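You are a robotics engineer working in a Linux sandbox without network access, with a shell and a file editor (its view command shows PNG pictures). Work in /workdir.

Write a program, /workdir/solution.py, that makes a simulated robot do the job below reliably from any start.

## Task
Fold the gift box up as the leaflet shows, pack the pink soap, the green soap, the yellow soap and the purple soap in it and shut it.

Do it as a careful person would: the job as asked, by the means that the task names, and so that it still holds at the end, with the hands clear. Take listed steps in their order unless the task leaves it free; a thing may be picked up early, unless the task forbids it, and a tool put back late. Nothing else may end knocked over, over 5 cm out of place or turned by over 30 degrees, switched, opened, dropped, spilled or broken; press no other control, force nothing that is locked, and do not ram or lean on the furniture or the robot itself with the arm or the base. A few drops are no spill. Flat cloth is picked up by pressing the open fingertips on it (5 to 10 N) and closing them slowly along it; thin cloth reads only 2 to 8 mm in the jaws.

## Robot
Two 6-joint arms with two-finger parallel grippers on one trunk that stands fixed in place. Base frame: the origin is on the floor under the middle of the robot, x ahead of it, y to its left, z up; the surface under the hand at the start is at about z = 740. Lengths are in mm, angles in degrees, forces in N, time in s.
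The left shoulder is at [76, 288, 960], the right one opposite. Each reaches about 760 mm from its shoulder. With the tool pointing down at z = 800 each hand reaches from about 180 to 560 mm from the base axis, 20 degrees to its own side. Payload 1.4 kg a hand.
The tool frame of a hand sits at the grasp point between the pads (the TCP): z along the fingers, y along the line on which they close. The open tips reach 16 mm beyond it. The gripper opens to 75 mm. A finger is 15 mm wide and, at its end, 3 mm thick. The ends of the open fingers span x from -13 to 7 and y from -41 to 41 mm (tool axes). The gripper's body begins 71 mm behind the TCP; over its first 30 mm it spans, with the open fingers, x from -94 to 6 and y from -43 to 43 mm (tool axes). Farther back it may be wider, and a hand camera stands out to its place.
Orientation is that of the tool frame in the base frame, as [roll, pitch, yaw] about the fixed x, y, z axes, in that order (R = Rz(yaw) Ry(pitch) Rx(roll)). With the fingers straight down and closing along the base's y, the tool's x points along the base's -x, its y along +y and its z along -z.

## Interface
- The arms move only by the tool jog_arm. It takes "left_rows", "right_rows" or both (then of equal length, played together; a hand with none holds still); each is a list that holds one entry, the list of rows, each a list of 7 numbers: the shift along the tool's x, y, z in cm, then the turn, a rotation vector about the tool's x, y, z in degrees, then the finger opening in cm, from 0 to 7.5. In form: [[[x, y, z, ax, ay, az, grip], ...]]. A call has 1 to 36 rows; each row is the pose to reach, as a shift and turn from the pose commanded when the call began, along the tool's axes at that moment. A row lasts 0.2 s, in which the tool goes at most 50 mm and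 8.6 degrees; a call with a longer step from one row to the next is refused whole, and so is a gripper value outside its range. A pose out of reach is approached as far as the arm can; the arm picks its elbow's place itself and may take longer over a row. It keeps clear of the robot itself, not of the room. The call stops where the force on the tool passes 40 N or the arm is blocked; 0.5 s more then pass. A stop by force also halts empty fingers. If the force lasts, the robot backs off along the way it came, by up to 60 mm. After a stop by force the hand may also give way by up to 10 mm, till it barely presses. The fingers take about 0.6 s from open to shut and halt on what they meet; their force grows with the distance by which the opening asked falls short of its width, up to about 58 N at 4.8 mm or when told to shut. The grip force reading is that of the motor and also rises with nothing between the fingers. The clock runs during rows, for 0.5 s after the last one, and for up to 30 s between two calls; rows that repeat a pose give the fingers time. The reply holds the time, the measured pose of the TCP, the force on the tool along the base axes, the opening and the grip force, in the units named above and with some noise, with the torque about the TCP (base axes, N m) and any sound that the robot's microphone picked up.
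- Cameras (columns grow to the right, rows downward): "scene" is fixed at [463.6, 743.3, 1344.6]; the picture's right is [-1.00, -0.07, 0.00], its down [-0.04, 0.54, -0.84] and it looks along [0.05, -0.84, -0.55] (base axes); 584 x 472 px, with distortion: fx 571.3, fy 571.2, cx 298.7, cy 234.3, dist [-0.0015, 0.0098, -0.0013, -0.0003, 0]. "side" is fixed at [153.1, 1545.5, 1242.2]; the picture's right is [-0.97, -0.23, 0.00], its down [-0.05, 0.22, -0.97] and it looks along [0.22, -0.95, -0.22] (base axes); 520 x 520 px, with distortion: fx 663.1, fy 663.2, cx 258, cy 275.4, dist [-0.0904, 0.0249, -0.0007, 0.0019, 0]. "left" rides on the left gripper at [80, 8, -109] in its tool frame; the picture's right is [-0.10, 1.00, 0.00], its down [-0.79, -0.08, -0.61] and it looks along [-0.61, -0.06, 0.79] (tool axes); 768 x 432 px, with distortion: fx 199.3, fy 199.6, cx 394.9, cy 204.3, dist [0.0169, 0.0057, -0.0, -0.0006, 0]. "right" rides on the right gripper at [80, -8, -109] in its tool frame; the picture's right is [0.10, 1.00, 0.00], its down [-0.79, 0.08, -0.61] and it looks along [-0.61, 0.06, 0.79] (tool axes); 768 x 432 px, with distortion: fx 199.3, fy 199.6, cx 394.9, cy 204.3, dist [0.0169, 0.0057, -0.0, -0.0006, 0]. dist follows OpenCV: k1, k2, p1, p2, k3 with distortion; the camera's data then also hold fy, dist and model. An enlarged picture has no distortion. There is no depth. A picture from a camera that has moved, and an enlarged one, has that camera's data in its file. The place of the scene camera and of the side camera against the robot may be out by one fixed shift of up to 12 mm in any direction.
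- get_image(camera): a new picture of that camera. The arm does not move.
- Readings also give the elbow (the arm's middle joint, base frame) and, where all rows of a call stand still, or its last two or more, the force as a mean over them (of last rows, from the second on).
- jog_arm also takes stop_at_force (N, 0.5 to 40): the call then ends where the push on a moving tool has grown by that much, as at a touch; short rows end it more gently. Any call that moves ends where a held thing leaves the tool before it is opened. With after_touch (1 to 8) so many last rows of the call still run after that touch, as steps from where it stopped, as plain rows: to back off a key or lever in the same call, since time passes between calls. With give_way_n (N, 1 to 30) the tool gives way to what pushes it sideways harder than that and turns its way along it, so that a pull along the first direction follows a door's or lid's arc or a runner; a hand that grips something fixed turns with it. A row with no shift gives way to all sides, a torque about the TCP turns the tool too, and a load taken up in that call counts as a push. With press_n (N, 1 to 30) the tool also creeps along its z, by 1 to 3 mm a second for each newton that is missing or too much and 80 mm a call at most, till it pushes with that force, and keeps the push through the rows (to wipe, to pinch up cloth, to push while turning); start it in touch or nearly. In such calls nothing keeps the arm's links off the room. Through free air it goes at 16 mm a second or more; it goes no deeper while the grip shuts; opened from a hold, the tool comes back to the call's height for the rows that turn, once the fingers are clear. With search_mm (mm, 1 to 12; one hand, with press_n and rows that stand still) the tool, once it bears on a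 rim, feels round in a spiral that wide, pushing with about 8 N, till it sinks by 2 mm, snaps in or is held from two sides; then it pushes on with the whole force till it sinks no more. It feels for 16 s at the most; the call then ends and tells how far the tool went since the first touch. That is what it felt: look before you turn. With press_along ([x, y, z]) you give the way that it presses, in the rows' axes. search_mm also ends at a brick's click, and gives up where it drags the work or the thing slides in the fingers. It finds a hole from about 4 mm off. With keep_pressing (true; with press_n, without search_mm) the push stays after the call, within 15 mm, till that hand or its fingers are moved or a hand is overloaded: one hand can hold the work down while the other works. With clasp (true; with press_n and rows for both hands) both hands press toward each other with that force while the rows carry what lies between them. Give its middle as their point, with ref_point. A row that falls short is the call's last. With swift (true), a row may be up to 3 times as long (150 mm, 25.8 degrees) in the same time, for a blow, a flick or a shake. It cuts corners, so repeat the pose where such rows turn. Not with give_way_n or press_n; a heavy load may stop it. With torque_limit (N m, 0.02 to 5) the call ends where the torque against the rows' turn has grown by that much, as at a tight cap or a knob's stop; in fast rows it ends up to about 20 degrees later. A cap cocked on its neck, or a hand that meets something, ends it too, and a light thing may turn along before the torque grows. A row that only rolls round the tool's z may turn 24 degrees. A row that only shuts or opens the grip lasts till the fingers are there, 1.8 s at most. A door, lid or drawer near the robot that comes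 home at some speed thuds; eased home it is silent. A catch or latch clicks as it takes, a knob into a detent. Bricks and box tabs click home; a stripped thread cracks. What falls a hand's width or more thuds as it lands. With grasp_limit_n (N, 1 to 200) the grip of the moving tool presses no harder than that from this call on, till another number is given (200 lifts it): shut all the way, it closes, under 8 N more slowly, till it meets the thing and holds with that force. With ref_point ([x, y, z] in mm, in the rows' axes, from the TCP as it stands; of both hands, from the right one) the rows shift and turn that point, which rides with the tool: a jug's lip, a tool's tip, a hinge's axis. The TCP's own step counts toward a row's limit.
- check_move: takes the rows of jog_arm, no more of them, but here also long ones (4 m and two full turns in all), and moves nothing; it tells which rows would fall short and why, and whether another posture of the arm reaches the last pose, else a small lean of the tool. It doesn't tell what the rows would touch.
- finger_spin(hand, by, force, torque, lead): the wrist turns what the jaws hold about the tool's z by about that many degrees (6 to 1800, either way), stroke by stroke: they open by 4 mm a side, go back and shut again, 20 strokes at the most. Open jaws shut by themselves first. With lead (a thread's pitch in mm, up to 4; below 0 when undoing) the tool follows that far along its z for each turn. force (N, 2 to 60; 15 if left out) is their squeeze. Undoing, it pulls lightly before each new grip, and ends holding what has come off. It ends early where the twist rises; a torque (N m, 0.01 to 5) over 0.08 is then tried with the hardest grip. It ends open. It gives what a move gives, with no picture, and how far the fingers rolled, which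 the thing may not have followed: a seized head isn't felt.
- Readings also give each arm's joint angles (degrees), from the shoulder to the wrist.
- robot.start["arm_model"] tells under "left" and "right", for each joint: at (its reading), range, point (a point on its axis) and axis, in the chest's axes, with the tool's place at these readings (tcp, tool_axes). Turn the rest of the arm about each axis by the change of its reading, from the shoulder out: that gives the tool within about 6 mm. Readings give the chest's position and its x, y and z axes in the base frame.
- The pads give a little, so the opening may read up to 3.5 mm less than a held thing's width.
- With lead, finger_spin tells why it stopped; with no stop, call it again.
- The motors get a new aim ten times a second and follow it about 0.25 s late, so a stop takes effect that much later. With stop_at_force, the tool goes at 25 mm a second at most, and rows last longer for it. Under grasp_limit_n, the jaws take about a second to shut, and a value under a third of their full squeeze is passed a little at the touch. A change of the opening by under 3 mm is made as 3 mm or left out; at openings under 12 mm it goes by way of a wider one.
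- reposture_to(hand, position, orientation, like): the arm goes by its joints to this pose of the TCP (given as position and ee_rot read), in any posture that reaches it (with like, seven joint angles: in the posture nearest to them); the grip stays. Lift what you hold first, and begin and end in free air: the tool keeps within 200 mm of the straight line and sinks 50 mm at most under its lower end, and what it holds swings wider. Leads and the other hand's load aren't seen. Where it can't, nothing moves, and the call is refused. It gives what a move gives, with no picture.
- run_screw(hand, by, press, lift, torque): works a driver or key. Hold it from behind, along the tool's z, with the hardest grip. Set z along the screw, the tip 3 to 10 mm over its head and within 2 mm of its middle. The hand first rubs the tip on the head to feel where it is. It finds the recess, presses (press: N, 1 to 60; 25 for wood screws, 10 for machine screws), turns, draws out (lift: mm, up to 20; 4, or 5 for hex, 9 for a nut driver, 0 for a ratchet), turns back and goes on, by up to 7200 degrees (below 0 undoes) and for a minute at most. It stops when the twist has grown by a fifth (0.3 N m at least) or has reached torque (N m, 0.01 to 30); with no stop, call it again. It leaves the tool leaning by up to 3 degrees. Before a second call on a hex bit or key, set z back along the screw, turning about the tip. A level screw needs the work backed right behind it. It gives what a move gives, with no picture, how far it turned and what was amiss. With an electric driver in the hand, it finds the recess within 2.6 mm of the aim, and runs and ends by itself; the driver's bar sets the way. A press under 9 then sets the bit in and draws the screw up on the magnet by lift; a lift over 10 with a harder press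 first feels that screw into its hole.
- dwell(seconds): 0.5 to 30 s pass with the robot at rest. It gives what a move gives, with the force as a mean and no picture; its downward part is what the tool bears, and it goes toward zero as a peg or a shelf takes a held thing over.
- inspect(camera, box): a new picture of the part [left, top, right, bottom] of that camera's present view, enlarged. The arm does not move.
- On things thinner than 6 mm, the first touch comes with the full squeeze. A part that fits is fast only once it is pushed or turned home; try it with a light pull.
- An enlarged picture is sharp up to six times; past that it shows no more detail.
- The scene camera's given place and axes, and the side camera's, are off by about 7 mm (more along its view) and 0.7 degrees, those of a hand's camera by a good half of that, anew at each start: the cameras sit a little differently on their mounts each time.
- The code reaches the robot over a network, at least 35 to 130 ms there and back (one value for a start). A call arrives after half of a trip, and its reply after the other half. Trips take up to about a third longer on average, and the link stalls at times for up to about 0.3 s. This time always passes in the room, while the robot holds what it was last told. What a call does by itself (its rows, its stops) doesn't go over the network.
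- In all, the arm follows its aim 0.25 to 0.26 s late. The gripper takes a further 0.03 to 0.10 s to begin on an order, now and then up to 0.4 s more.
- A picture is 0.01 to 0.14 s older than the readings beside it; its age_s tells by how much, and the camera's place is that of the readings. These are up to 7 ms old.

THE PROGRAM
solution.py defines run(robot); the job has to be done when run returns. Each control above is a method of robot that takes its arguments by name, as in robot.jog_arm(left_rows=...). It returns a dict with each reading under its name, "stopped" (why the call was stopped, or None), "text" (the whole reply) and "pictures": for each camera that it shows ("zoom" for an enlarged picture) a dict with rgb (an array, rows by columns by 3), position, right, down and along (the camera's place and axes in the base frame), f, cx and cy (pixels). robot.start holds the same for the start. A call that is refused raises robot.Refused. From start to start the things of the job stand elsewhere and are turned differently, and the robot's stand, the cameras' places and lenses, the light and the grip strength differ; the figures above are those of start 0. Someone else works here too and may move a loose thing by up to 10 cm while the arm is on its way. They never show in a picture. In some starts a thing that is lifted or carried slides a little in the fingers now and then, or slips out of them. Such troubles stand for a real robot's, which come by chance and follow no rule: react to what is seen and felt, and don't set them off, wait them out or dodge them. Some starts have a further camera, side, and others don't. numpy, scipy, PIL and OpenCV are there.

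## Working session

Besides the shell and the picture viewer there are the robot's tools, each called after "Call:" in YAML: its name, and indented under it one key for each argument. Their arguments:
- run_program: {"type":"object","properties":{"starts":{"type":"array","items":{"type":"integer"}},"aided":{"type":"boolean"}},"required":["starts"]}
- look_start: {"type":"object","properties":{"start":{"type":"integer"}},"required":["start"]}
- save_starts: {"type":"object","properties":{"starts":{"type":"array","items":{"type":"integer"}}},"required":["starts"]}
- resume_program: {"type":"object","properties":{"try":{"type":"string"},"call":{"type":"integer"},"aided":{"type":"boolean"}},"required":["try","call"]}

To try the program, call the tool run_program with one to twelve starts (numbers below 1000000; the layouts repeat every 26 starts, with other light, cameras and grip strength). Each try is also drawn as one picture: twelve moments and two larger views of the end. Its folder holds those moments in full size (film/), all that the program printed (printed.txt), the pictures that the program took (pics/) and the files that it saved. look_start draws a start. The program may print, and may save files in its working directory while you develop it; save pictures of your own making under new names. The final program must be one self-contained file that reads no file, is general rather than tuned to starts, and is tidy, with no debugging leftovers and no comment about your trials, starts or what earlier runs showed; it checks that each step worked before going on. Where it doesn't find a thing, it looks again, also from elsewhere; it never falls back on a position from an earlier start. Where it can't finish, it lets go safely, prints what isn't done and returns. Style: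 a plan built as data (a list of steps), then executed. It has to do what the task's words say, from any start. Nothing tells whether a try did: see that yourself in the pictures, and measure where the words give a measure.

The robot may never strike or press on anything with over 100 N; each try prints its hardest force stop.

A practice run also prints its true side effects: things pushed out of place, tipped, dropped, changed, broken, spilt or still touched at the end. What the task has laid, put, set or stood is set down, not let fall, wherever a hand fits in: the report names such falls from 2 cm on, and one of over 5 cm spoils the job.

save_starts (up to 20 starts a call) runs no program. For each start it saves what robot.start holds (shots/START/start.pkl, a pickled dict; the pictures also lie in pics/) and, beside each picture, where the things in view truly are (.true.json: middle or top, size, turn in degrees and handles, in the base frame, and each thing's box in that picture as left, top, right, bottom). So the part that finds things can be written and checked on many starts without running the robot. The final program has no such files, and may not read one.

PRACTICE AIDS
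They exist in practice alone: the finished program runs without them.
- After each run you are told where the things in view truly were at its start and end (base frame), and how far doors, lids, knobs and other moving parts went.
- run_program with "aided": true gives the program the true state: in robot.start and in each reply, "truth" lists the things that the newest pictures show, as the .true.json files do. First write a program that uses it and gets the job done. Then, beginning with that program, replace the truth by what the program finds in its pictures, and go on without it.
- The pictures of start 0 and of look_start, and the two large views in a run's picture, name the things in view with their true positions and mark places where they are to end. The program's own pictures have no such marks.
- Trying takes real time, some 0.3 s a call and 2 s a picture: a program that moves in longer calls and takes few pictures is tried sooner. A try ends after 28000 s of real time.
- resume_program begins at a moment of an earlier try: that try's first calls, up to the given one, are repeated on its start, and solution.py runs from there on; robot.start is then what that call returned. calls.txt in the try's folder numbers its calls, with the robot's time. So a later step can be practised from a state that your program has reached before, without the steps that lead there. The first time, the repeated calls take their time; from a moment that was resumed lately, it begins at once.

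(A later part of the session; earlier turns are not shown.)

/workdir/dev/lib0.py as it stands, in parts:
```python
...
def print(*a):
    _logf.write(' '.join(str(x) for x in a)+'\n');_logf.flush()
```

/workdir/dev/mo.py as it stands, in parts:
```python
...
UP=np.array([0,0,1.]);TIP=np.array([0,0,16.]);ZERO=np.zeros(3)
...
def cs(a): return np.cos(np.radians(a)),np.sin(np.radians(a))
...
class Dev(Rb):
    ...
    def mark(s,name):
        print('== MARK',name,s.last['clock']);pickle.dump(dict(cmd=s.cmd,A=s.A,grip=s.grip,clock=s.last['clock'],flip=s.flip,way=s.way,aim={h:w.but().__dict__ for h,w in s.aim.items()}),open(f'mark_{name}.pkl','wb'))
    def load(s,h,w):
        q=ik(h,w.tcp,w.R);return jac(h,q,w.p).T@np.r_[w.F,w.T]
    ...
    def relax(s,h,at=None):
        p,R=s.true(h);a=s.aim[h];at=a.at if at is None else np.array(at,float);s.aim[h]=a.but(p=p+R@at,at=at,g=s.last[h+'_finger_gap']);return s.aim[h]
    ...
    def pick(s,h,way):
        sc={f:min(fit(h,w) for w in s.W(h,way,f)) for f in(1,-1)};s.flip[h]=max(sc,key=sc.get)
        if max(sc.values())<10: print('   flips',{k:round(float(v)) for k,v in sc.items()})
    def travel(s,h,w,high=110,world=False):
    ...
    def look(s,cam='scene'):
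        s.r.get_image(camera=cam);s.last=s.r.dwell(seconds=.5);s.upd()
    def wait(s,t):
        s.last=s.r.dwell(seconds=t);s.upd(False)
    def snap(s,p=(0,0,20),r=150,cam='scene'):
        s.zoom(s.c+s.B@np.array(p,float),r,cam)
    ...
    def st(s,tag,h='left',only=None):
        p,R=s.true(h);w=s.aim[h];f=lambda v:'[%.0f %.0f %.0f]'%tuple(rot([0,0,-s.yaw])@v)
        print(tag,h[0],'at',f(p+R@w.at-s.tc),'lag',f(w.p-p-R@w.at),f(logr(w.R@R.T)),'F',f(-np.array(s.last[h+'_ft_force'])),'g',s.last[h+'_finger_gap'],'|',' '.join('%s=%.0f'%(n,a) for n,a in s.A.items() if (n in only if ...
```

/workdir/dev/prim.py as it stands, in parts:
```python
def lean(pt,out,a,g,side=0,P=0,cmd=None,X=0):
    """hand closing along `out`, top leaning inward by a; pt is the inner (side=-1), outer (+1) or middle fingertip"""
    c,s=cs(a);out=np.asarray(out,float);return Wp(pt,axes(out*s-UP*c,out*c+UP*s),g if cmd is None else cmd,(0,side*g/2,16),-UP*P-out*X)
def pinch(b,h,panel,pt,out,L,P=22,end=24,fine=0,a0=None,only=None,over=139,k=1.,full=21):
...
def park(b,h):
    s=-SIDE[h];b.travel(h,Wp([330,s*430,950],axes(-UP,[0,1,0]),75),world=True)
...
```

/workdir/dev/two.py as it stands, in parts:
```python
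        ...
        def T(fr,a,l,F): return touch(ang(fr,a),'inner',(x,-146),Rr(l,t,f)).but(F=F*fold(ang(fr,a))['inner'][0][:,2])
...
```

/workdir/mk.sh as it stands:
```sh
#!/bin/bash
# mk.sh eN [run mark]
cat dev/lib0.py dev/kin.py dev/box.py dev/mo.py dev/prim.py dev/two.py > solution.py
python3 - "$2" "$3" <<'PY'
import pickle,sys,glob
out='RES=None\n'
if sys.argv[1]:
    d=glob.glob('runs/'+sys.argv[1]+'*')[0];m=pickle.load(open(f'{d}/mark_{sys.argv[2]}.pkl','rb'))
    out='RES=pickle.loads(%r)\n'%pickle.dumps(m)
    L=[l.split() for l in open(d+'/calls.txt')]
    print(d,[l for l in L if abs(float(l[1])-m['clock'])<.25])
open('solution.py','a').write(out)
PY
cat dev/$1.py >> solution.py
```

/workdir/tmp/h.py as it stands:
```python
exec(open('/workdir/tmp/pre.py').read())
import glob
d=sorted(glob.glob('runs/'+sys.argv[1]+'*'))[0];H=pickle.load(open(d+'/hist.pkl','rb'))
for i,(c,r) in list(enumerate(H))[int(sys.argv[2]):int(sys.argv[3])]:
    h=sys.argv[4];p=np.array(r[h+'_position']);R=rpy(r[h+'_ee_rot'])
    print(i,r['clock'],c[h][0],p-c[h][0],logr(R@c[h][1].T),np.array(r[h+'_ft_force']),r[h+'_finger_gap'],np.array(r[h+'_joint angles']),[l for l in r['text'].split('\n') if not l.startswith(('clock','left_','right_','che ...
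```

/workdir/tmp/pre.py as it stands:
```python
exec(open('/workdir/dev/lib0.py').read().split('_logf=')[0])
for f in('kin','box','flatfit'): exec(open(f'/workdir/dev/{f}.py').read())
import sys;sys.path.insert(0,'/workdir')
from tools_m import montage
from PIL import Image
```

```bash
cd /workdir
cat >> dev/two.py <<'E'
def crease(b,h,panel,pt,out,L,over=165,P=22,r=28):
    out=np.array(out,float);pt=np.array(pt,float);a0=b.A[panel];e=max(L*cs(a0)[0],0)+1.4;d=min(68-e,L+16);A=pt-out*d+UP*2.8
    def W(ph):
        c,s=cs(ph);x,z=d+r*c+1.4*s,r*s-1.4*c-1.4;g=np.hypot(x,z);return lean(A,out,np.degrees(np.arctan2(z,x)),g,-1,P,g-2,3)
    arc=[W(ph) for ph in np.linspace(115,over,5)]
    b.pick(h,[lean(A,out,0,75,-1)]+arc);b.travel(h,lean(A+UP*(L+15),out,0,75,-1))
    b.run(h,[lean(A+UP*6,out,0,75,-1),lean(A,out,0,75,-1),lean(A,out,0,75,-1,P)],step=10)
    b.run(h,[lean(A,out,8,d+8,-1,P,d+6,3)]+arc,grasp_limit_n=16,step=6);b.wait(3);b.st('creased',h,[panel])
    f=b.flip[h];w=b.relax(h,(0,-f*b.last[h+'_finger_gap']/2,16));A=b.B.T@(w.p-b.c);A[2]=2.8
    b.run(h,[lean(A,out,20,75,-1,P*.6)],grasp_limit_n=200,step=4);b.run(h,[lean(A,out,20,75,-1),lean(A+UP*65,out,10,75,-1)],step=25);b.look();b.st('off',h,[panel])
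E
cat > dev/e9.py <<'E'
def run(robot):
    b=Dev(robot);h='left'
    for n,pt,out,k in(('flap',(0,222.6,0),(0,1,0),1.2),('wing-',(-81.9,180,0),(-1,0,0),.9),('wing+',(81.9,180,0),(1,0,0),.9)):
        for i in range(5):
            if b.A[n]>=45: break
            pinch(b,h,n,pt,out,40.3,P=25,k=k,over=135)
        if b.A[n]>=45: crease(b,h,n,pt,out,40.3)
    park(b,h);b.look();b.mark('wings');b.snap((0,60,20),200)
E
./mk.sh e9 046 pressed; python3 tmp/mock.py 406 147 -1 | uniq
```

```text
runs/046_start22 [['227', '410.5', 's', 'dwell']]
== MARK wings 0
```

Call:
resume_program:
  try: "046_start22"
  call: 227
  aided: true

```text
start 22: the program ran to its end; ended at 613 s after 105 calls; force stops 0; side effects: rounds tray was pushed out of place; picture: runs/047_start22/film.png
truly, at the start (base frame, mm): gift box middle [401.0, 130.0, 741.0], turned -90.0 degrees; soap middle [421.0, -88.0, 754.0], turned 79.0 degrees; gift box inside top [403.0, 130.0, 743.0], turned -90.0 degrees; soap middle [488.0, -101.0, 754.0], turned 119.0 degrees; soap middle [554.0, -113.0, 754.0], turned 159.0 degrees; soap middle [621.0, -126.0, 754.0], turned -161.0 degrees; gift box front wall middle [316.0, 130.0, 741.0], turned to -0.0 degrees (shut 90.0, open 0.0); gift box left front ear middle [314.0, 241.0, 741.0], turned to -0.0 degrees (shut 90.0, open 0.0); gift box left side middle [402.0, 241.0, 741.0], turned to -0.0 degrees (shut 90.0, open 0.0); gift box wall top middle [288.0, 130.0, 741.0], turned to -0.0 degrees (shut 90.0, open 0.0); gift box inner wall middle [261.0, 130.0, 741.0], turned to -0.0 degrees (shut 90.0, open 0.0); gift box back wall middle [487.0, 130.0, 741.0], turned to -0.0 degrees (shut 90.0, open 0.0); gift box left back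 ear middle [487.0, 240.0, 741.0], turned to 0.0 degrees (shut 90.0, open 0.0); gift box right front ear middle [314.0, 20.0, 741.0], turned to -0.0 degrees (shut 90.0, open 0.0); gift box right side middle [401.0, 19.0, 741.0], turned to -0.0 degrees (shut 90.0, open 0.0); soap tray middle [521.0, -107.0, 745.0], turned -101.0 degrees
truly, at the end (base frame, mm): gift box middle [407.0, 144.0, 742.0], turned -2.0 degrees; soap middle [499.0, -79.0, 754.0], turned 67.0 degrees; gift box inside top [407.0, 146.0, 743.0], turned -2.0 degrees; soap middle [562.0, -105.0, 754.0], turned 107.0 degrees; soap middle [624.0, -131.0, 754.0], turned 147.0 degrees; soap middle [687.0, -157.0, 754.0], turned -173.0 degrees; gift box right lid wing middle [513.0, 309.0, 742.0], turned to 0.3 degrees (shut 90.0, open 0.0); gift box lid middle [414.0, 310.0, 742.0], turned to 0.0 degrees (shut 90.0, open 0.0); gift box lid flap middle [417.0, 386.0, 742.0], turned to 0.1 degrees (shut 90.0, open 0.0); gift box right back ear middle [470.0, 203.0, 766.0], turned to 84.8 degrees (shut 90.0, open 0.0); gift box back wall middle [411.0, 230.0, 742.0], turned to -0.0 degrees (shut 90.0, open 0.0); gift box left lid wing middle [335.0, 316.0, 759.0], turned to 98.5 degrees (shut 90.0, open 0.0); gift box right side middle [494.0, 141.0, 766.0], turned to 89.2 degrees (shut 90.0, open 0.0); gift box left back ear middle [350.0, 209.0, 766.0], turned to 81.9 degrees (shut 90.0, open 0.0); gift box right front ear middle [463.0, 84.0, 766.0], turned to 89.6 degrees (shut 90.0, open 0.0); gift box left side middle [321.0, 148.0, 766.0], turned to 89.2 degrees (shut 90.0, open 0.0)
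truly, parts that move: gift box front wall turns from 90 (shut) to 0 (open) degrees: -0 at the start, -0 to 89.9 on the way, 89.4 at the end; gift box left front ear turns from 90 (shut) to 0 (open) degrees: -0 at the start, -0 to 89.9 on the way, 89.6 at the end; gift box left side turns from 90 (shut) to 0 (open) degrees: -0 at the start, -0 to 89.3 on the way, 89.2 at the end; gift box wall top turns from 90 (shut) to 0 (open) degrees: -0 at the start, -0 to 90.4 on the way, 90.4 at the end; gift box inner wall turns from 90 (shut) to 0 (open) degrees: -0 at the start, -0 to 105.2 on the way, 88.7 at the end; gift box back wall turns from 90 (shut) to 0 (open) degrees: -0 at the start, -0.1 to 0.1 on the way, -0 at the end; gift box left back ear turns from 90 (shut) to 0 (open) degrees: 0 at the start, 0 to 82 on the way, 81.9 at the end; gift box right front ear turns from 90 (shut) to 0 (open) degrees: -0 at the start, -0 to 89.8 on the way, 89.6 at the end
```

```bash
cd /workdir; d=$(ls -d runs/* | tail -1); echo $d; cut -c1-200 $d/log.txt
```

```text
runs/047_start22
leaned l at [-3 196 2] lag [3 -4 1] [-1 -1 0] F [0 -10 -24] g 48.2 | flap=0 | 406 147 -1 
off l at [-2 203 67] lag [-1 -0 1] [-0 0 -0] F [1 0 1] g 75.0 | flap=0 | 406 147 -1 
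leaned l at [-3 193 1] lag [3 -1 1] [-1 -1 0] F [0 -8 -23] g 48.8 | flap=0 | 406 147 -1 
off l at [-1 201 66] lag [-1 -1 2] [-0 0 -0] F [-1 -0 0] g 74.6 | flap=0 | 406 147 -1 
leaned l at [-3 192 1] lag [3 0 2] [0 -1 0] F [1 -8 -25] g 49.2 | flap=0 | 406 147 -1 
off l at [-2 199 68] lag [-1 0 0] [-0 0 -0] F [-1 0 0] g 75.0 | flap=0 | 406 146 -1 
leaned l at [-2 193 1] lag [2 -1 2] [-0 -1 0] F [-0 -9 -26] g 47.6 | flap=0 | 406 146 -1 
off l at [0 200 68] lag [-2 -0 -1] [-0 0 -0] F [1 1 1] g 75.0 | flap=0 | 406 146 -1 
leaned l at [-2 196 1] lag [2 -3 2] [-1 -1 0] F [1 -10 -25] g 44.2 | flap=0 | 406 145 -1 
off l at [-0 202 67] lag [-2 1 1] [0 -0 0] F [-1 0 0] g 75.0 | flap=0 | 406 145 -1 
leaned l at [-72 176 4] lag [18 3 -1] [0 -4 0] F [9 -1 -27] g 54.0 | wing-=43 | 406 145 -2 
off l at [-71 177 65] lag [0 1 3] [0 -0 0] F [-1 0 -0] g 75.0 | wing-=21 | 406 145 -2 
leaned l at [-57 177 3] lag [8 4 -0] [1 -3 0] F [8 -1 -24] g 51.6 | wing-=80 | 406 144 -2 
off l at [-59 179 67] lag [2 1 1] [-0 -0 -0] F [-0 -0 1] g 74.8 | wing-=44 | 406 144 -2 
leaned l at [-46 180 4] lag [5 -0 -1] [-1 -2 0] F [8 0 -25] g 16.8 | wing-=166 | 406 144 -2 
off l at [-45 179 65] lag [1 -0 3] [-0 -0 -0] F [-1 1 -0] g 75.0 | wing-=95 | 406 144 -2 
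creased l at [-31 179 4] lag [6 1 -1] [-0 -1 0] F [2 0 -21] g 30.0 | wing-=166 | 406 144 -2 
off l at [-30 178 66] lag [-1 1 1] [-0 -0 -0] F [-1 -0 0] g 75.0 | wing-=98 | 406 144 -2 
TEXT stops so far: 1
TEXT stopped in row 2 (left hand): the arm was blocked (hand on something outside); the commanded pose is now the measured one
STOP stopped in row 2 (left hand): the arm was blocked (hand on something outside); the commanded pose is now the measured one
```

```bash
cd /workdir; python3 tmp/h.py 047 0 9 left | cut -c1-150; python3 tmp/h.py 047 66 80 left | cut -c1-150;python3 - <<'E'
import pickle
H=pickle.load(open('runs/047_start22/hist.pkl','rb'))
for c,r in H[:9]+H[-4:]: print([(t['name'][9:],t['now']) for t in r['truth'] if 'flap' in t['name'] or 'right lid' in t['name']],r['left_finger_force'],r['left_wrist_torque'])
E
python3 -c "
from PIL import Image
im=Image.open('runs/047_start22/film.png');im.crop((0,600,1280,1000)).save('tmp/a.png')"
```

```text
0 416.9 [412.9 374.4 767.1] [ 1.2 -0.2  1.2] [ 0.  -0.4 -0.1] [-2.2 -0.4  0.6] 75.0 [-12.4  41.3   0.   98.5  38.8  84.6 -15.6] ["left joints allow a 
1 418.7 [398.9 388.9 701.9] [ 14.  -12.5  51.9] [-1.5 -1.3 -0.1] [-2.2 -6.9 29. ] 74.4 [-11.   43.3   0.   99.   36.5  88.8 -14.6] ["left joints allow
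2 420.3 [394.5 353.8 705.3] [18.3 22.1 48.7] [ 5.  -2.4  0.2] [ 1.3  3.8 27.2] 63.2 [-11.1  43.1   0.   99.2  36.4  88.3 -14.8] ["left joints allow a 
3 421.9 [389.  317.2 711.6] [23.4 45.4 46.8] [10.2 -3.5 -0.9] [-1.1 10.2 23.6] 48.8 [ -5.4  41.    0.  102.4  33.5  97.7  -8.9] ["left joints allow a 
4 423.2 [388.1 304.9 707.3] [23.2 53.6 52.7] [12.8 -3.5 -1.6] [ 0.5  9.4 25.7] 48.4 [ -1.8  40.8   0.  103.5  32.6 105.2  -5.4] ["left joints allow a 
5 424.4 [395.4 294.  706.7] [16.6 60.8 55.4] [15.2 -1.3 -2.2] [ 0.8  8.8 24.5] 48.2 [  1.4  42.3   0.  102.2  34.1 111.9  -1.9] ["left joints allow a 
6 429.8 [403.4 362.6 742.7] [ 8.1  9.5 27.9] [ 4.5 -0.9 -1.2] [ 0.7 -0.9 13.1] 74.4 [ -0.6  40.2   0.  103.8  32.5 113.3  -4. ] ["left joints allow a 
7 431.7 [414.  380.2 833. ] [-1.3 -0.6 -4.3] [0.1 0.3 0.3] [-0.5 -0.4 -1.5] 75.0 [ -6.8  32.3   0.   98.7  44.7 100.4 -10.1] ["left joints allow a tur
8 435.8 [413.1 373.8 767.2] [ 2.4 -1.2  1.8] [ 0.2 -0.4 -0. ] [0.2 1.3 3.2] 75.0 [-12.1  41.4   0.   98.2  39.   84.5 -15.6] ["left joints allow a tur
66 584.8 [282.9 306.9 726.2] [62.5 11.  28.4] [  4.6 -12.6  -0.6] [-1.4 -1.2 24.8] 74.8 [  4.   24.8   0.  132.7  21.7  88.  -90.4] ["left joints allo
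67 587.8 [397.5 301.2 721.8] [-19.1  15.   35.7] [5.2 5.2 1.1] [-0.7  0.4 21.6] 30.0 [  3.7  37.9   0.  109.4  44.4  87.6 -91. ] ["left joints allow a
68 594.2 [351.4 309.6 742.2] [ 6.4  8.2 23.8] [ 3.1 -1.   0.2] [ 0.6  0.8 12.8] 74.6 [  3.8  38.    0.  108.5  50.9  87.8 -90.6] ["left joints allow a
69 595.8 [350.  319.2 827.3] [ 2.  -0.8 -1.6] [-0.1  0.2  0.1] [ 1.5  0.1 -1.4] 75.0 [  4.   20.8   0.  117.1  49.8  88.2 -90.3] ["left joints allow a
70 604.8 [504.  316.2 769. ] [ 3.1 -1.2  2.7] [-0.  -0.5 -0.4] [-0.9 -0.4  0.2] 75.0 [-7.7 53.4  0.  75.2 52.9 89.2 77.9] ["left joints allow a turn a
71 606.7 [489.4 329.6 681.9] [ 17.  -13.4  72.4] [-4.7 -2.6 -1.1] [-4.1  0.4 28. ] 74.2 [-7.8 55.   0.  76.5 49.7 89.6 77.3] ["left joints allow a tur
72 608.2 [446.8 328.  683.5] [ 57.8 -12.2  68.9] [ -4.3 -11.3   0.2] [ 0.6 -0.5 24.3] 60.8 [-7.7 54.8  0.  77.5 49.  89.6 77.2] ["left joints allow a 
73 609.7 [388.  319.5 702.2] [103.6  -3.7  57.9] [ -2.1 -21.5   1.5] [ 7.9  0.4 20. ] 50.0 [ -8.7  42.2   0.  100.8  25.8  87.6  76.4] ["left joints a
74 610.9 [382.  315.6 709. ] [104.5   1.3  55. ] [ -1.5 -21.5   1.4] [ 7.8  0.3 14.9] 46.0 [ -9.6  37.3   0.  111.3  13.   85.9  76.1] ["left joints a
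75 612.5 [378.4 312.7 711.2] [117.4   2.8  65.8] [ -1.1 -24.9   1.2] [ 1.1 -0.8  1.4] 47.0 [-10.1  33.5   0.  119.8  -1.6  83.6  76.6] ["left joints a
[('lid flap', 0.0), ('right lid wing', 0.3)] 0.2 [-0.01, 0.04, -0.02]
[('lid flap', -0.1), ('right lid wing', 0.3)] 0.0 [0.37, 0.01, -0.01]
[('lid flap', -0.0), ('right lid wing', 0.3)] 9.8 [-0.03, 0.1, -0.13]
[('lid flap', 0.1), ('right lid wing', 0.3)] 0.1 [-0.38, 0.12, -0.01]
[('lid flap', 0.1), ('right lid wing', 0.3)] 0.0 [-0.37, 0.17, -0.04]
[('lid flap', 0.1), ('right lid wing', 0.3)] 0.1 [-0.36, 0.03, 0.09]
[('lid flap', 0.1), ('right lid wing', 0.3)] 0.0 [-0.35, 0.08, 0.05]
[('lid flap', 0.1), ('right lid wing', 0.3)] 0.0 [0.05, 0.02, 0.02]
[('lid flap', 0.1), ('right lid wing', 0.3)] 0.1 [0.03, 0.05, -0.04]
[('right lid wing', 0.3), ('lid flap', 0.1)] 6.6 [0.02, 0.21, -0.02]
[('right lid wing', 0.3), ('lid flap', 0.1)] 0.0 [0.1, 0.47, -0.06]
[('right lid wing', 0.3), ('lid flap', 0.1)] 0.1 [-0.03, 0.27, -0.08]
[('right lid wing', 0.3), ('lid flap', 0.1)] 0.1 [-0.08, -0.11, 0.03]
```

View /workdir/tmp/a.png

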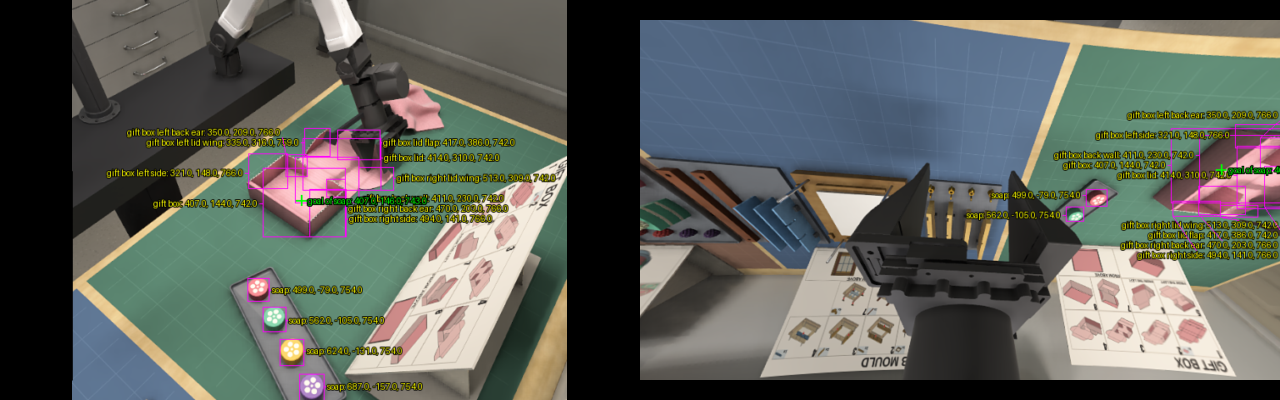

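```bash
cd /workdir; cat mk.sh; wc -l dev/*.py; cat dev/lib0.py dev/kin.py dev/box.py
```

```text
#!/bin/bash
# mk.sh eN [run mark]
cat dev/lib0.py dev/kin.py dev/box.py dev/mo.py dev/prim.py dev/two.py > solution.py
python3 - "$2" "$3" <<'PY'
import pickle,sys,glob
out='RES=None\n'
if sys.argv[1]:
    d=glob.glob('runs/'+sys.argv[1]+'*')[0];m=pickle.load(open(f'{d}/mark_{sys.argv[2]}.pkl','rb'))
    out='RES=pickle.loads(%r)\n'%pickle.dumps(m)
    L=[l.split() for l in open(d+'/calls.txt')]
    print(d,[l for l in L if abs(float(l[1])-m['clock'])<.25])
open('solution.py','a').write(out)
PY
cat dev/$1.py >> solution.py
  103 dev/box.py
   24 dev/e1.py
   10 dev/e10.py
   28 dev/e2.py
   21 dev/e3.py
   34 dev/e4.py
   18 dev/e5.py
   12 dev/e6.py
   12 dev/e7.py
   14 dev/e8.py
    8 dev/e9.py
   34 dev/flatfit.py
   33 dev/kin.py
   74 dev/lib0.py
   99 dev/mo.py
   71 dev/ops.py
   67 dev/prim.py
   44 dev/tru.py
   85 dev/two.py
  791 total
import numpy as np, pickle, time
from scipy.spatial.transform import Rotation as Rot
np.set_printoptions(suppress=True,precision=1,linewidth=200)
def unit(v):
    v=np.asarray(v,float); return v/np.linalg.norm(v)
def rv(v): return Rot.from_rotvec(np.asarray(v,float),degrees=True).as_matrix()
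def logr(R): return Rot.from_matrix(R).as_rotvec(degrees=True)
def rpy(a): return Rot.from_euler('xyz',a,degrees=True).as_matrix()
def frame(z,x):
    z=unit(z);x=np.asarray(x,float);x=unit(x-z*(x@z));return np.stack([x,np.cross(z,x),z],1)
def proj(p,P):
    d=np.asarray(P,float)-p['position']
    z=d@p['along']
    return np.stack([p['cx']+p['f']*(d@p['right'])/z,p['cy']+p['f']*(d@p['down'])/z],-1)
class Rb:
    def __init__(s,robot):
        s.r=robot;s.hist=[];s.last=robot.start
        s.cmd={h:s.pose(h) for h in('left','right')}
        s.grip={h:s.last[h+'_finger_gap'] for h in('left','right')}
        s.grip={h:min(75,g) for h,g in s.grip.items()}
    def pose(s,h): return np.array(s.last[h+'_position'],float),rpy(s.last[h+'_ee_rot'])
    def rows(s,h,way,n_min=1,step=40,turn=7):
        p0,R0=s.cmd[h];p,R=p0,R0;out=[]
        for (q,Q,g) in way:
            w=logr(R.T@Q)
            n=max(n_min,int(np.ceil(max(np.linalg.norm(q-p)/step,np.linalg.norm(w)/turn))))
            for k in range(1,n+1):
                out.append((p+(q-p)*k/n,R@rv(w*k/n),g))
            p,R=q,Q
        return out
    def play(s,paths,**kw):
        n=max(len(v) for v in paths.values())
        paths={h:v+[v[-1]]*(n-len(v)) for h,v in paths.items()}
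        for i in range(0,n,36):
            args={}
            for h,v in paths.items():
                p0,R0=s.cmd[h]
                args[h+'_rows']=[[[*map(float,R0.T@(p-p0)/10),*map(float,logr(R0.T@R)),g/10] for p,R,g in v[i:i+36]]]
            s.last=s.r.jog_arm(**args,**kw)
            for ln in s.last['text'].split('\n'):
                if not ln.startswith(('clock','left_','right_','chest','left joints','right joints')): print('TEXT',ln)
            for h,v in paths.items():
                p,R,g=v[i:i+36][-1];s.cmd[h]=(p,R);s.grip[h]=g
            s.hist.append(({h:(s.cmd[h][0].copy(),s.cmd[h][1].copy()) for h in s.cmd},{k:v for k,v in s.last.items() if k!='pictures'}));pickle.dump(s.hist,open('hist.pkl','wb'))
            if s.last['stopped'] or 'out of reach' in s.last['text']:
                print('STOP',s.last['stopped'])
                for h in paths: s.cmd[h]=s.pose(h)
                break
        return s.last
    def go(s,h,p=None,R=None,g=None,step=40,turn=7,n=1,**kw):
        p=s.cmd[h][0] if p is None else np.array(p,float)
        R=s.cmd[h][1] if R is None else R
        g=s.grip[h] if g is None else g
        return s.play({h:s.rows(h,[(p,R,g)],n,step,turn)},**kw)
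    def show(s,h,tag=''):
        p,R=s.pose(h);c,C=s.cmd[h]
        print(tag,h[0],'cmd',c,'err',p-c,logr(R@C.T),'F',np.array(s.last[h+'_ft_force']),'gap',s.last[h+'_finger_gap'])
    def zoom(s,P,r,cam='scene'):
        p=s.r.start['pictures'].get(cam) if not hasattr(s,'cam_'+cam) else getattr(s,'cam_'+cam)
        if p is None:
            p=s.r.get_image(camera=cam)['pictures'][cam];setattr(s,'cam_'+cam,p)
        u=proj(p,P);k=p['f']*r/np.linalg.norm(np.array(P)-p['position'])
        H,W=p['rgb'].shape[:2]
        box=[int(max(0,u[0]-k*1.2)),int(max(0,u[1]-k)),int(min(W-1,u[0]+k*1.2)),int(min(H-1,u[1]+k))]
        out=s.r.inspect(camera=cam,box=box);s.truth=out.get('truth')
        return out['pictures']['zoom']
def angles(truth):
    return {t['name'][9:]:t['now'] for t in truth if 'now' in t and abs(t['now'])>0.5}
def boxpose(truth):
    for t in truth:
        if t['name']=='gift box': return t['centre'],t['yaw'],t['tilt']
_logf=open('log.txt','w')
def print(*a):
    _logf.write(' '.join(str(x) for x in a)+'\n');_logf.flush()
SIDE={'left':-1,'right':1}
LIMITS=np.array([[-148,173],[-88,118],[2,175],[-88,88],[2,178],[-118,118]],float)
WRIST=np.array([-44.2,0,-166.1])
def chain(h,q):
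    """Joint points, joint axes and the tool pose for six joint angles."""
    s=SIDE[h];base=np.array([60.,-300*s,960])
    yaw=np.radians(s*q[0]);er=np.array([np.cos(yaw),np.sin(yaw),0]);ez=np.array([0,0,1.]);en=np.cross(ez,er)
    d=lambda a:np.sin(np.radians(a))*er+np.cos(np.radians(a))*ez
    p2=base+20*er;p3=p2+264*d(q[1]);p4=p3+252.3*d(q[1]+q[2]-13.76)
    ph=q[1]+q[2]+q[3];w=p4+74.2*d(ph);a5=d(ph-90)
    z=rv(-s*(q[4]-90)*a5)@d(ph);x=rv(s*q[5]*z)@(-a5)
    R=np.stack([x,np.cross(z,x),z],1)
    return np.array([base,p2,p3,p4,w,w]),np.array([s*ez,en,en,en,-s*a5,s*z]),w-R@WRIST,R
def ik(h,p,R):
    """Elbow-up joint angles for a TCP pose, or None out of reach."""
    s=SIDE[h];w=p+R@WRIST-np.array([60.,-300*s,960])
    yaw=np.arctan2(w[1],w[0]);er=np.array([np.cos(yaw),np.sin(yaw),0]);ez=np.array([0,0,1.]);en=np.cross(ez,er)
    z=R[:,2];ph=np.arctan2(z@er,z[2])%(2*np.pi)
    beta=np.degrees(np.arcsin(np.clip(z@en,-1,1)))
    r=w@er-20-74.2*np.sin(ph);u=w[2]-74.2*np.cos(ph)
    c=(r*r+u*u-264**2-252.3**2)/(2*264*252.3)
    if abs(c)>1: return None
    e=np.arccos(c);q2=np.degrees(np.arctan2(r,u)-np.arctan2(252.3*np.sin(e),264+252.3*c));q3=np.degrees(e)+13.76
    x0=np.cos(ph)*er-np.sin(ph)*ez
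    g=np.degrees(np.arctan2(np.cross(x0,R[:,0])@z,x0@R[:,0]))
    return np.array([s*np.degrees(yaw),q2,q3,np.degrees(ph)-q2-q3,90-s*beta,s*g])
def margin(h,p,R):
    q=ik(h,p,R)
    if q is None: return -99.
    return min((q-LIMITS[:,0]).min(),(LIMITS[:,1]-q).min(),q[2]-25)
def jac(h,q,at=None):
    P,A,p,R=chain(h,q);at=p if at is None else at
    return np.vstack([np.cross(A,at-P).T/1000,A.T])
import cv2
from scipy.ndimage import map_coordinates
CARD=2.8
def _both(half): return half+[(-x,y) for x,y in half[::-1]]
def _flip(pts): return [(-x,y) for x,y in pts[::-1]]
_SIDE=[(86.5,-59),(134.7,-59),(134.7,59),(86.5,59)]
_FEAR=[(89.9,-59),(89.9,-118.7),(122.9,-118.7),(132.8,-98.7),(132.8,-59)]
_BEAR=[(132.8,59),(132.8,94.1),(122.9,113.8),(89.9,113.8),(89.9,59)]
_WING=[(82,116.4),(89.5,117.8),(97.9,123),(106.2,131.8),(114.2,144.1),(122.2,160.4),(122.2,201),(82,216.8)]
# name: (parent, a point of the crease, axis of the fold, outline in the flat blank)
PANELS={
 'base':(None,(0,0),(1,0),_both([(86.5,-61.6),(86.5,61.6)])),
 'front':('base',(0,-61.6),(-1,0),_both([(88.1,-110.3),(88.1,-66),(86.6,-61.6)])),
 'top':('front',(0,-109.7),(-1,0),_both([(83.7,-116.5),(84,-110.3)])),
 'inner':('top',(0,-116.5),(-1,0),_both([(31,-163.5),(32.8,-166.5),(63.6,-166.5),(65.3,-163.5),(81,-163.5),(83.7,-116.5)])),
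 'back':('base',(0,61.6),(1,0),_both([(86.6,61.6),(86.6,110.6)])),
 'lid':('back',(0,109.6),(1,0),_both([(83,110.6),(83,223.6)])),
 'flap':('lid',(0,222.6),(1,0),_both([(77.3,223.6),(65.7,262.9)])),
 'side+':('base',(86.5,0),(0,-1),_SIDE),'side-':('base',(-86.5,0),(0,1),_flip(_SIDE)),
 'fear+':('side+',(0,-58.3),(-1,0),_FEAR),'fear-':('side-',(0,-58.3),(-1,0),_flip(_FEAR)),
 'bear+':('side+',(0,58.1),(1,0),_BEAR),'bear-':('side-',(0,58.1),(1,0),_flip(_BEAR)),
 'wing+':('lid',(81.9,0),(0,-1),_WING),'wing-':('lid',(-81.9,0),(0,1),_flip(_WING))}
SLOTS=[[(29.3,-57.6),(29.3,-53.1),(66,-53.1),(66,-57.6)]];SLOTS.append(_flip(SLOTS[0]))
NAMES=list(PANELS)
def rot(v):
    return cv2.Rodrigues(np.radians(np.asarray(v,float)))[0]
def fold(angles):
    """Pose (R, t) of each panel in the box frame; a flat point has z = 0 in the card's middle."""
    out={}
    for n,(parent,at,axis,_) in PANELS.items():
        if parent is None: out[n]=(np.eye(3),np.array([0,0,CARD/2]));continue
        R=rot(np.array([*axis,0.])*angles.get(n,0.));c=np.array([*at,0.]);Rp,tp=out[parent]
        out[n]=(Rp@R,tp+Rp@(c-R@c))
    return out
def inside(poly,P):
    poly=np.asarray(poly,float);a=poly;b=np.roll(poly,-1,0)
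    x,y=P[...,0,None],P[...,1,None]
    with np.errstate(divide='ignore',invalid='ignore'):
        hit=((a[:,1]>y)!=(b[:,1]>y))&(x<a[:,0]+(y-a[:,1])*(b[:,0]-a[:,0])/(b[:,1]-a[:,1]))
    return hit.sum(-1)%2==1
def _samples(step=4.):
    rows=[]
    for k,n in enumerate(NAMES):
        for poly in [PANELS[n][3]]+(SLOTS if n=='base' else []):
            for a,b in zip(np.array(poly,float),np.roll(np.array(poly,float),-1,0)):
                L=np.linalg.norm(b-a);d=(b-a)/L;out=np.array([d[1],-d[0]])
                if L<4: continue
                m=max(1,int((L-3)/step))
                for s in (np.arange(m)+.5)/m:
                    p=a+d*(1.5+s*(L-3))
                    other=[j for j,o in enumerate(NAMES) if o!=n and inside(PANELS[o][3],p+out*.4)]
                    rows.append((k,*p,*out,other[0] if other else -1))
    return np.array(rows)
EDGES=_samples()
def project(pic,C):
    """Pixels of points given in the camera's own axes."""
    z=np.maximum(C[...,2],1e-3);x=C[...,0]/z;y=C[...,1]/z
    if 'dist' in pic:
        k1,k2,p1,p2,k3=pic['dist'];r=np.minimum(x*x+y*y,8);g=1+r*(k1+r*(k2+r*k3))
        x,y=x*g+2*p1*x*y+p2*(r+2*x*x),y*g+p1*(r+2*y*y)+2*p2*x*y
    return np.stack([pic['cx']+pic['f']*x,pic['cy']+pic.get('fy',pic['f'])*y],-1)
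def cam_pose(pic):
    u,_,v=np.linalg.svd(np.stack([pic['right'],pic['down'],pic['along']],1))
    return np.array(pic['position'],float),u@v
def hand_parts(gap):
    """Convex pieces of a hand in its tool frame."""
    parts=[]
    for s in(-1,1):
        prof=[(16,-6,2.5),(-14,-31,8),(-42,-56,17),(-62,-92,25),(-73,-94,25)]
        for a,b in zip(prof,prof[1:]):
            parts.append(np.array([(x,s*(gap/2+y),z) for z,x0,t in(a,b) for x in(x0,6.5) for y in(0,t)]))
    w=max(50,gap/2+25)
    parts.append(np.array([(x,y,z) for x in(-94,8) for y in(-w,w) for z in(-71,-95)]))
    parts.append(np.array([(-44+36*np.cos(a),36*np.sin(a),z) for a in np.arange(8)*np.pi/4 for z in(-95,-270)]))
    return parts
def hand_mask(pic,hands,grow):
    """Pixels covered by hands, given as (TCP, axes, gap) in the camera's own axes."""
    m=np.zeros(pic['rgb'].shape[:2],np.uint8)
    for p,R,gap in hands:
        for part in hand_parts(gap):
            C=part@R.T+p
            if (C[:,2]>8).sum()<3: continue
            C[:,2]=np.maximum(C[:,2],8)
            cv2.fillConvexPoly(m,cv2.convexHull(np.clip(project(pic,C),-3000,3000).astype(np.int32)),1)
    return cv2.dilate(m,np.ones((2*grow+1,)*2,np.uint8))>0
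def edge_points(poses,eye,sel=slice(None),sides=None):
    E=EDGES[sel];k=E[:,0].astype(int)
    R=np.array([poses[n][0] for n in NAMES])[k];t=np.array([poses[n][1] for n in NAMES])[k]
    mid=R[:,:,0]*E[:,1,None]+R[:,:,1]*E[:,2,None]+t
    if sides is None: sides=np.sign(((eye-mid)*R[:,:,2]).sum(1))
    out=R[:,:,0]*E[:,3,None]+R[:,:,1]*E[:,4,None]
    return mid+R[:,:,2]*(sides*CARD/2)[:,None],out,R[:,:,2],sides
def hidden(poses,eye,P,skip=None,clear=2.):
    h=np.zeros(len(P),bool);D=P-eye;L=np.linalg.norm(D,axis=1)
    for k,n in enumerate(NAMES):
        R,t=poses[n];e=R.T@(eye-t);d=D@R
        with np.errstate(divide='ignore',invalid='ignore'):
            s=(np.sign(e[2])*CARD/2-e[2])/d[:,2]
        c=(s>0)&(s*L<L-clear)
        if skip is not None: c&=skip!=k
        i=np.flatnonzero(c)
        if len(i): h[i]|=inside(PANELS[n][3],e[:2]+d[i,:2]*s[i,None])
    return h
```

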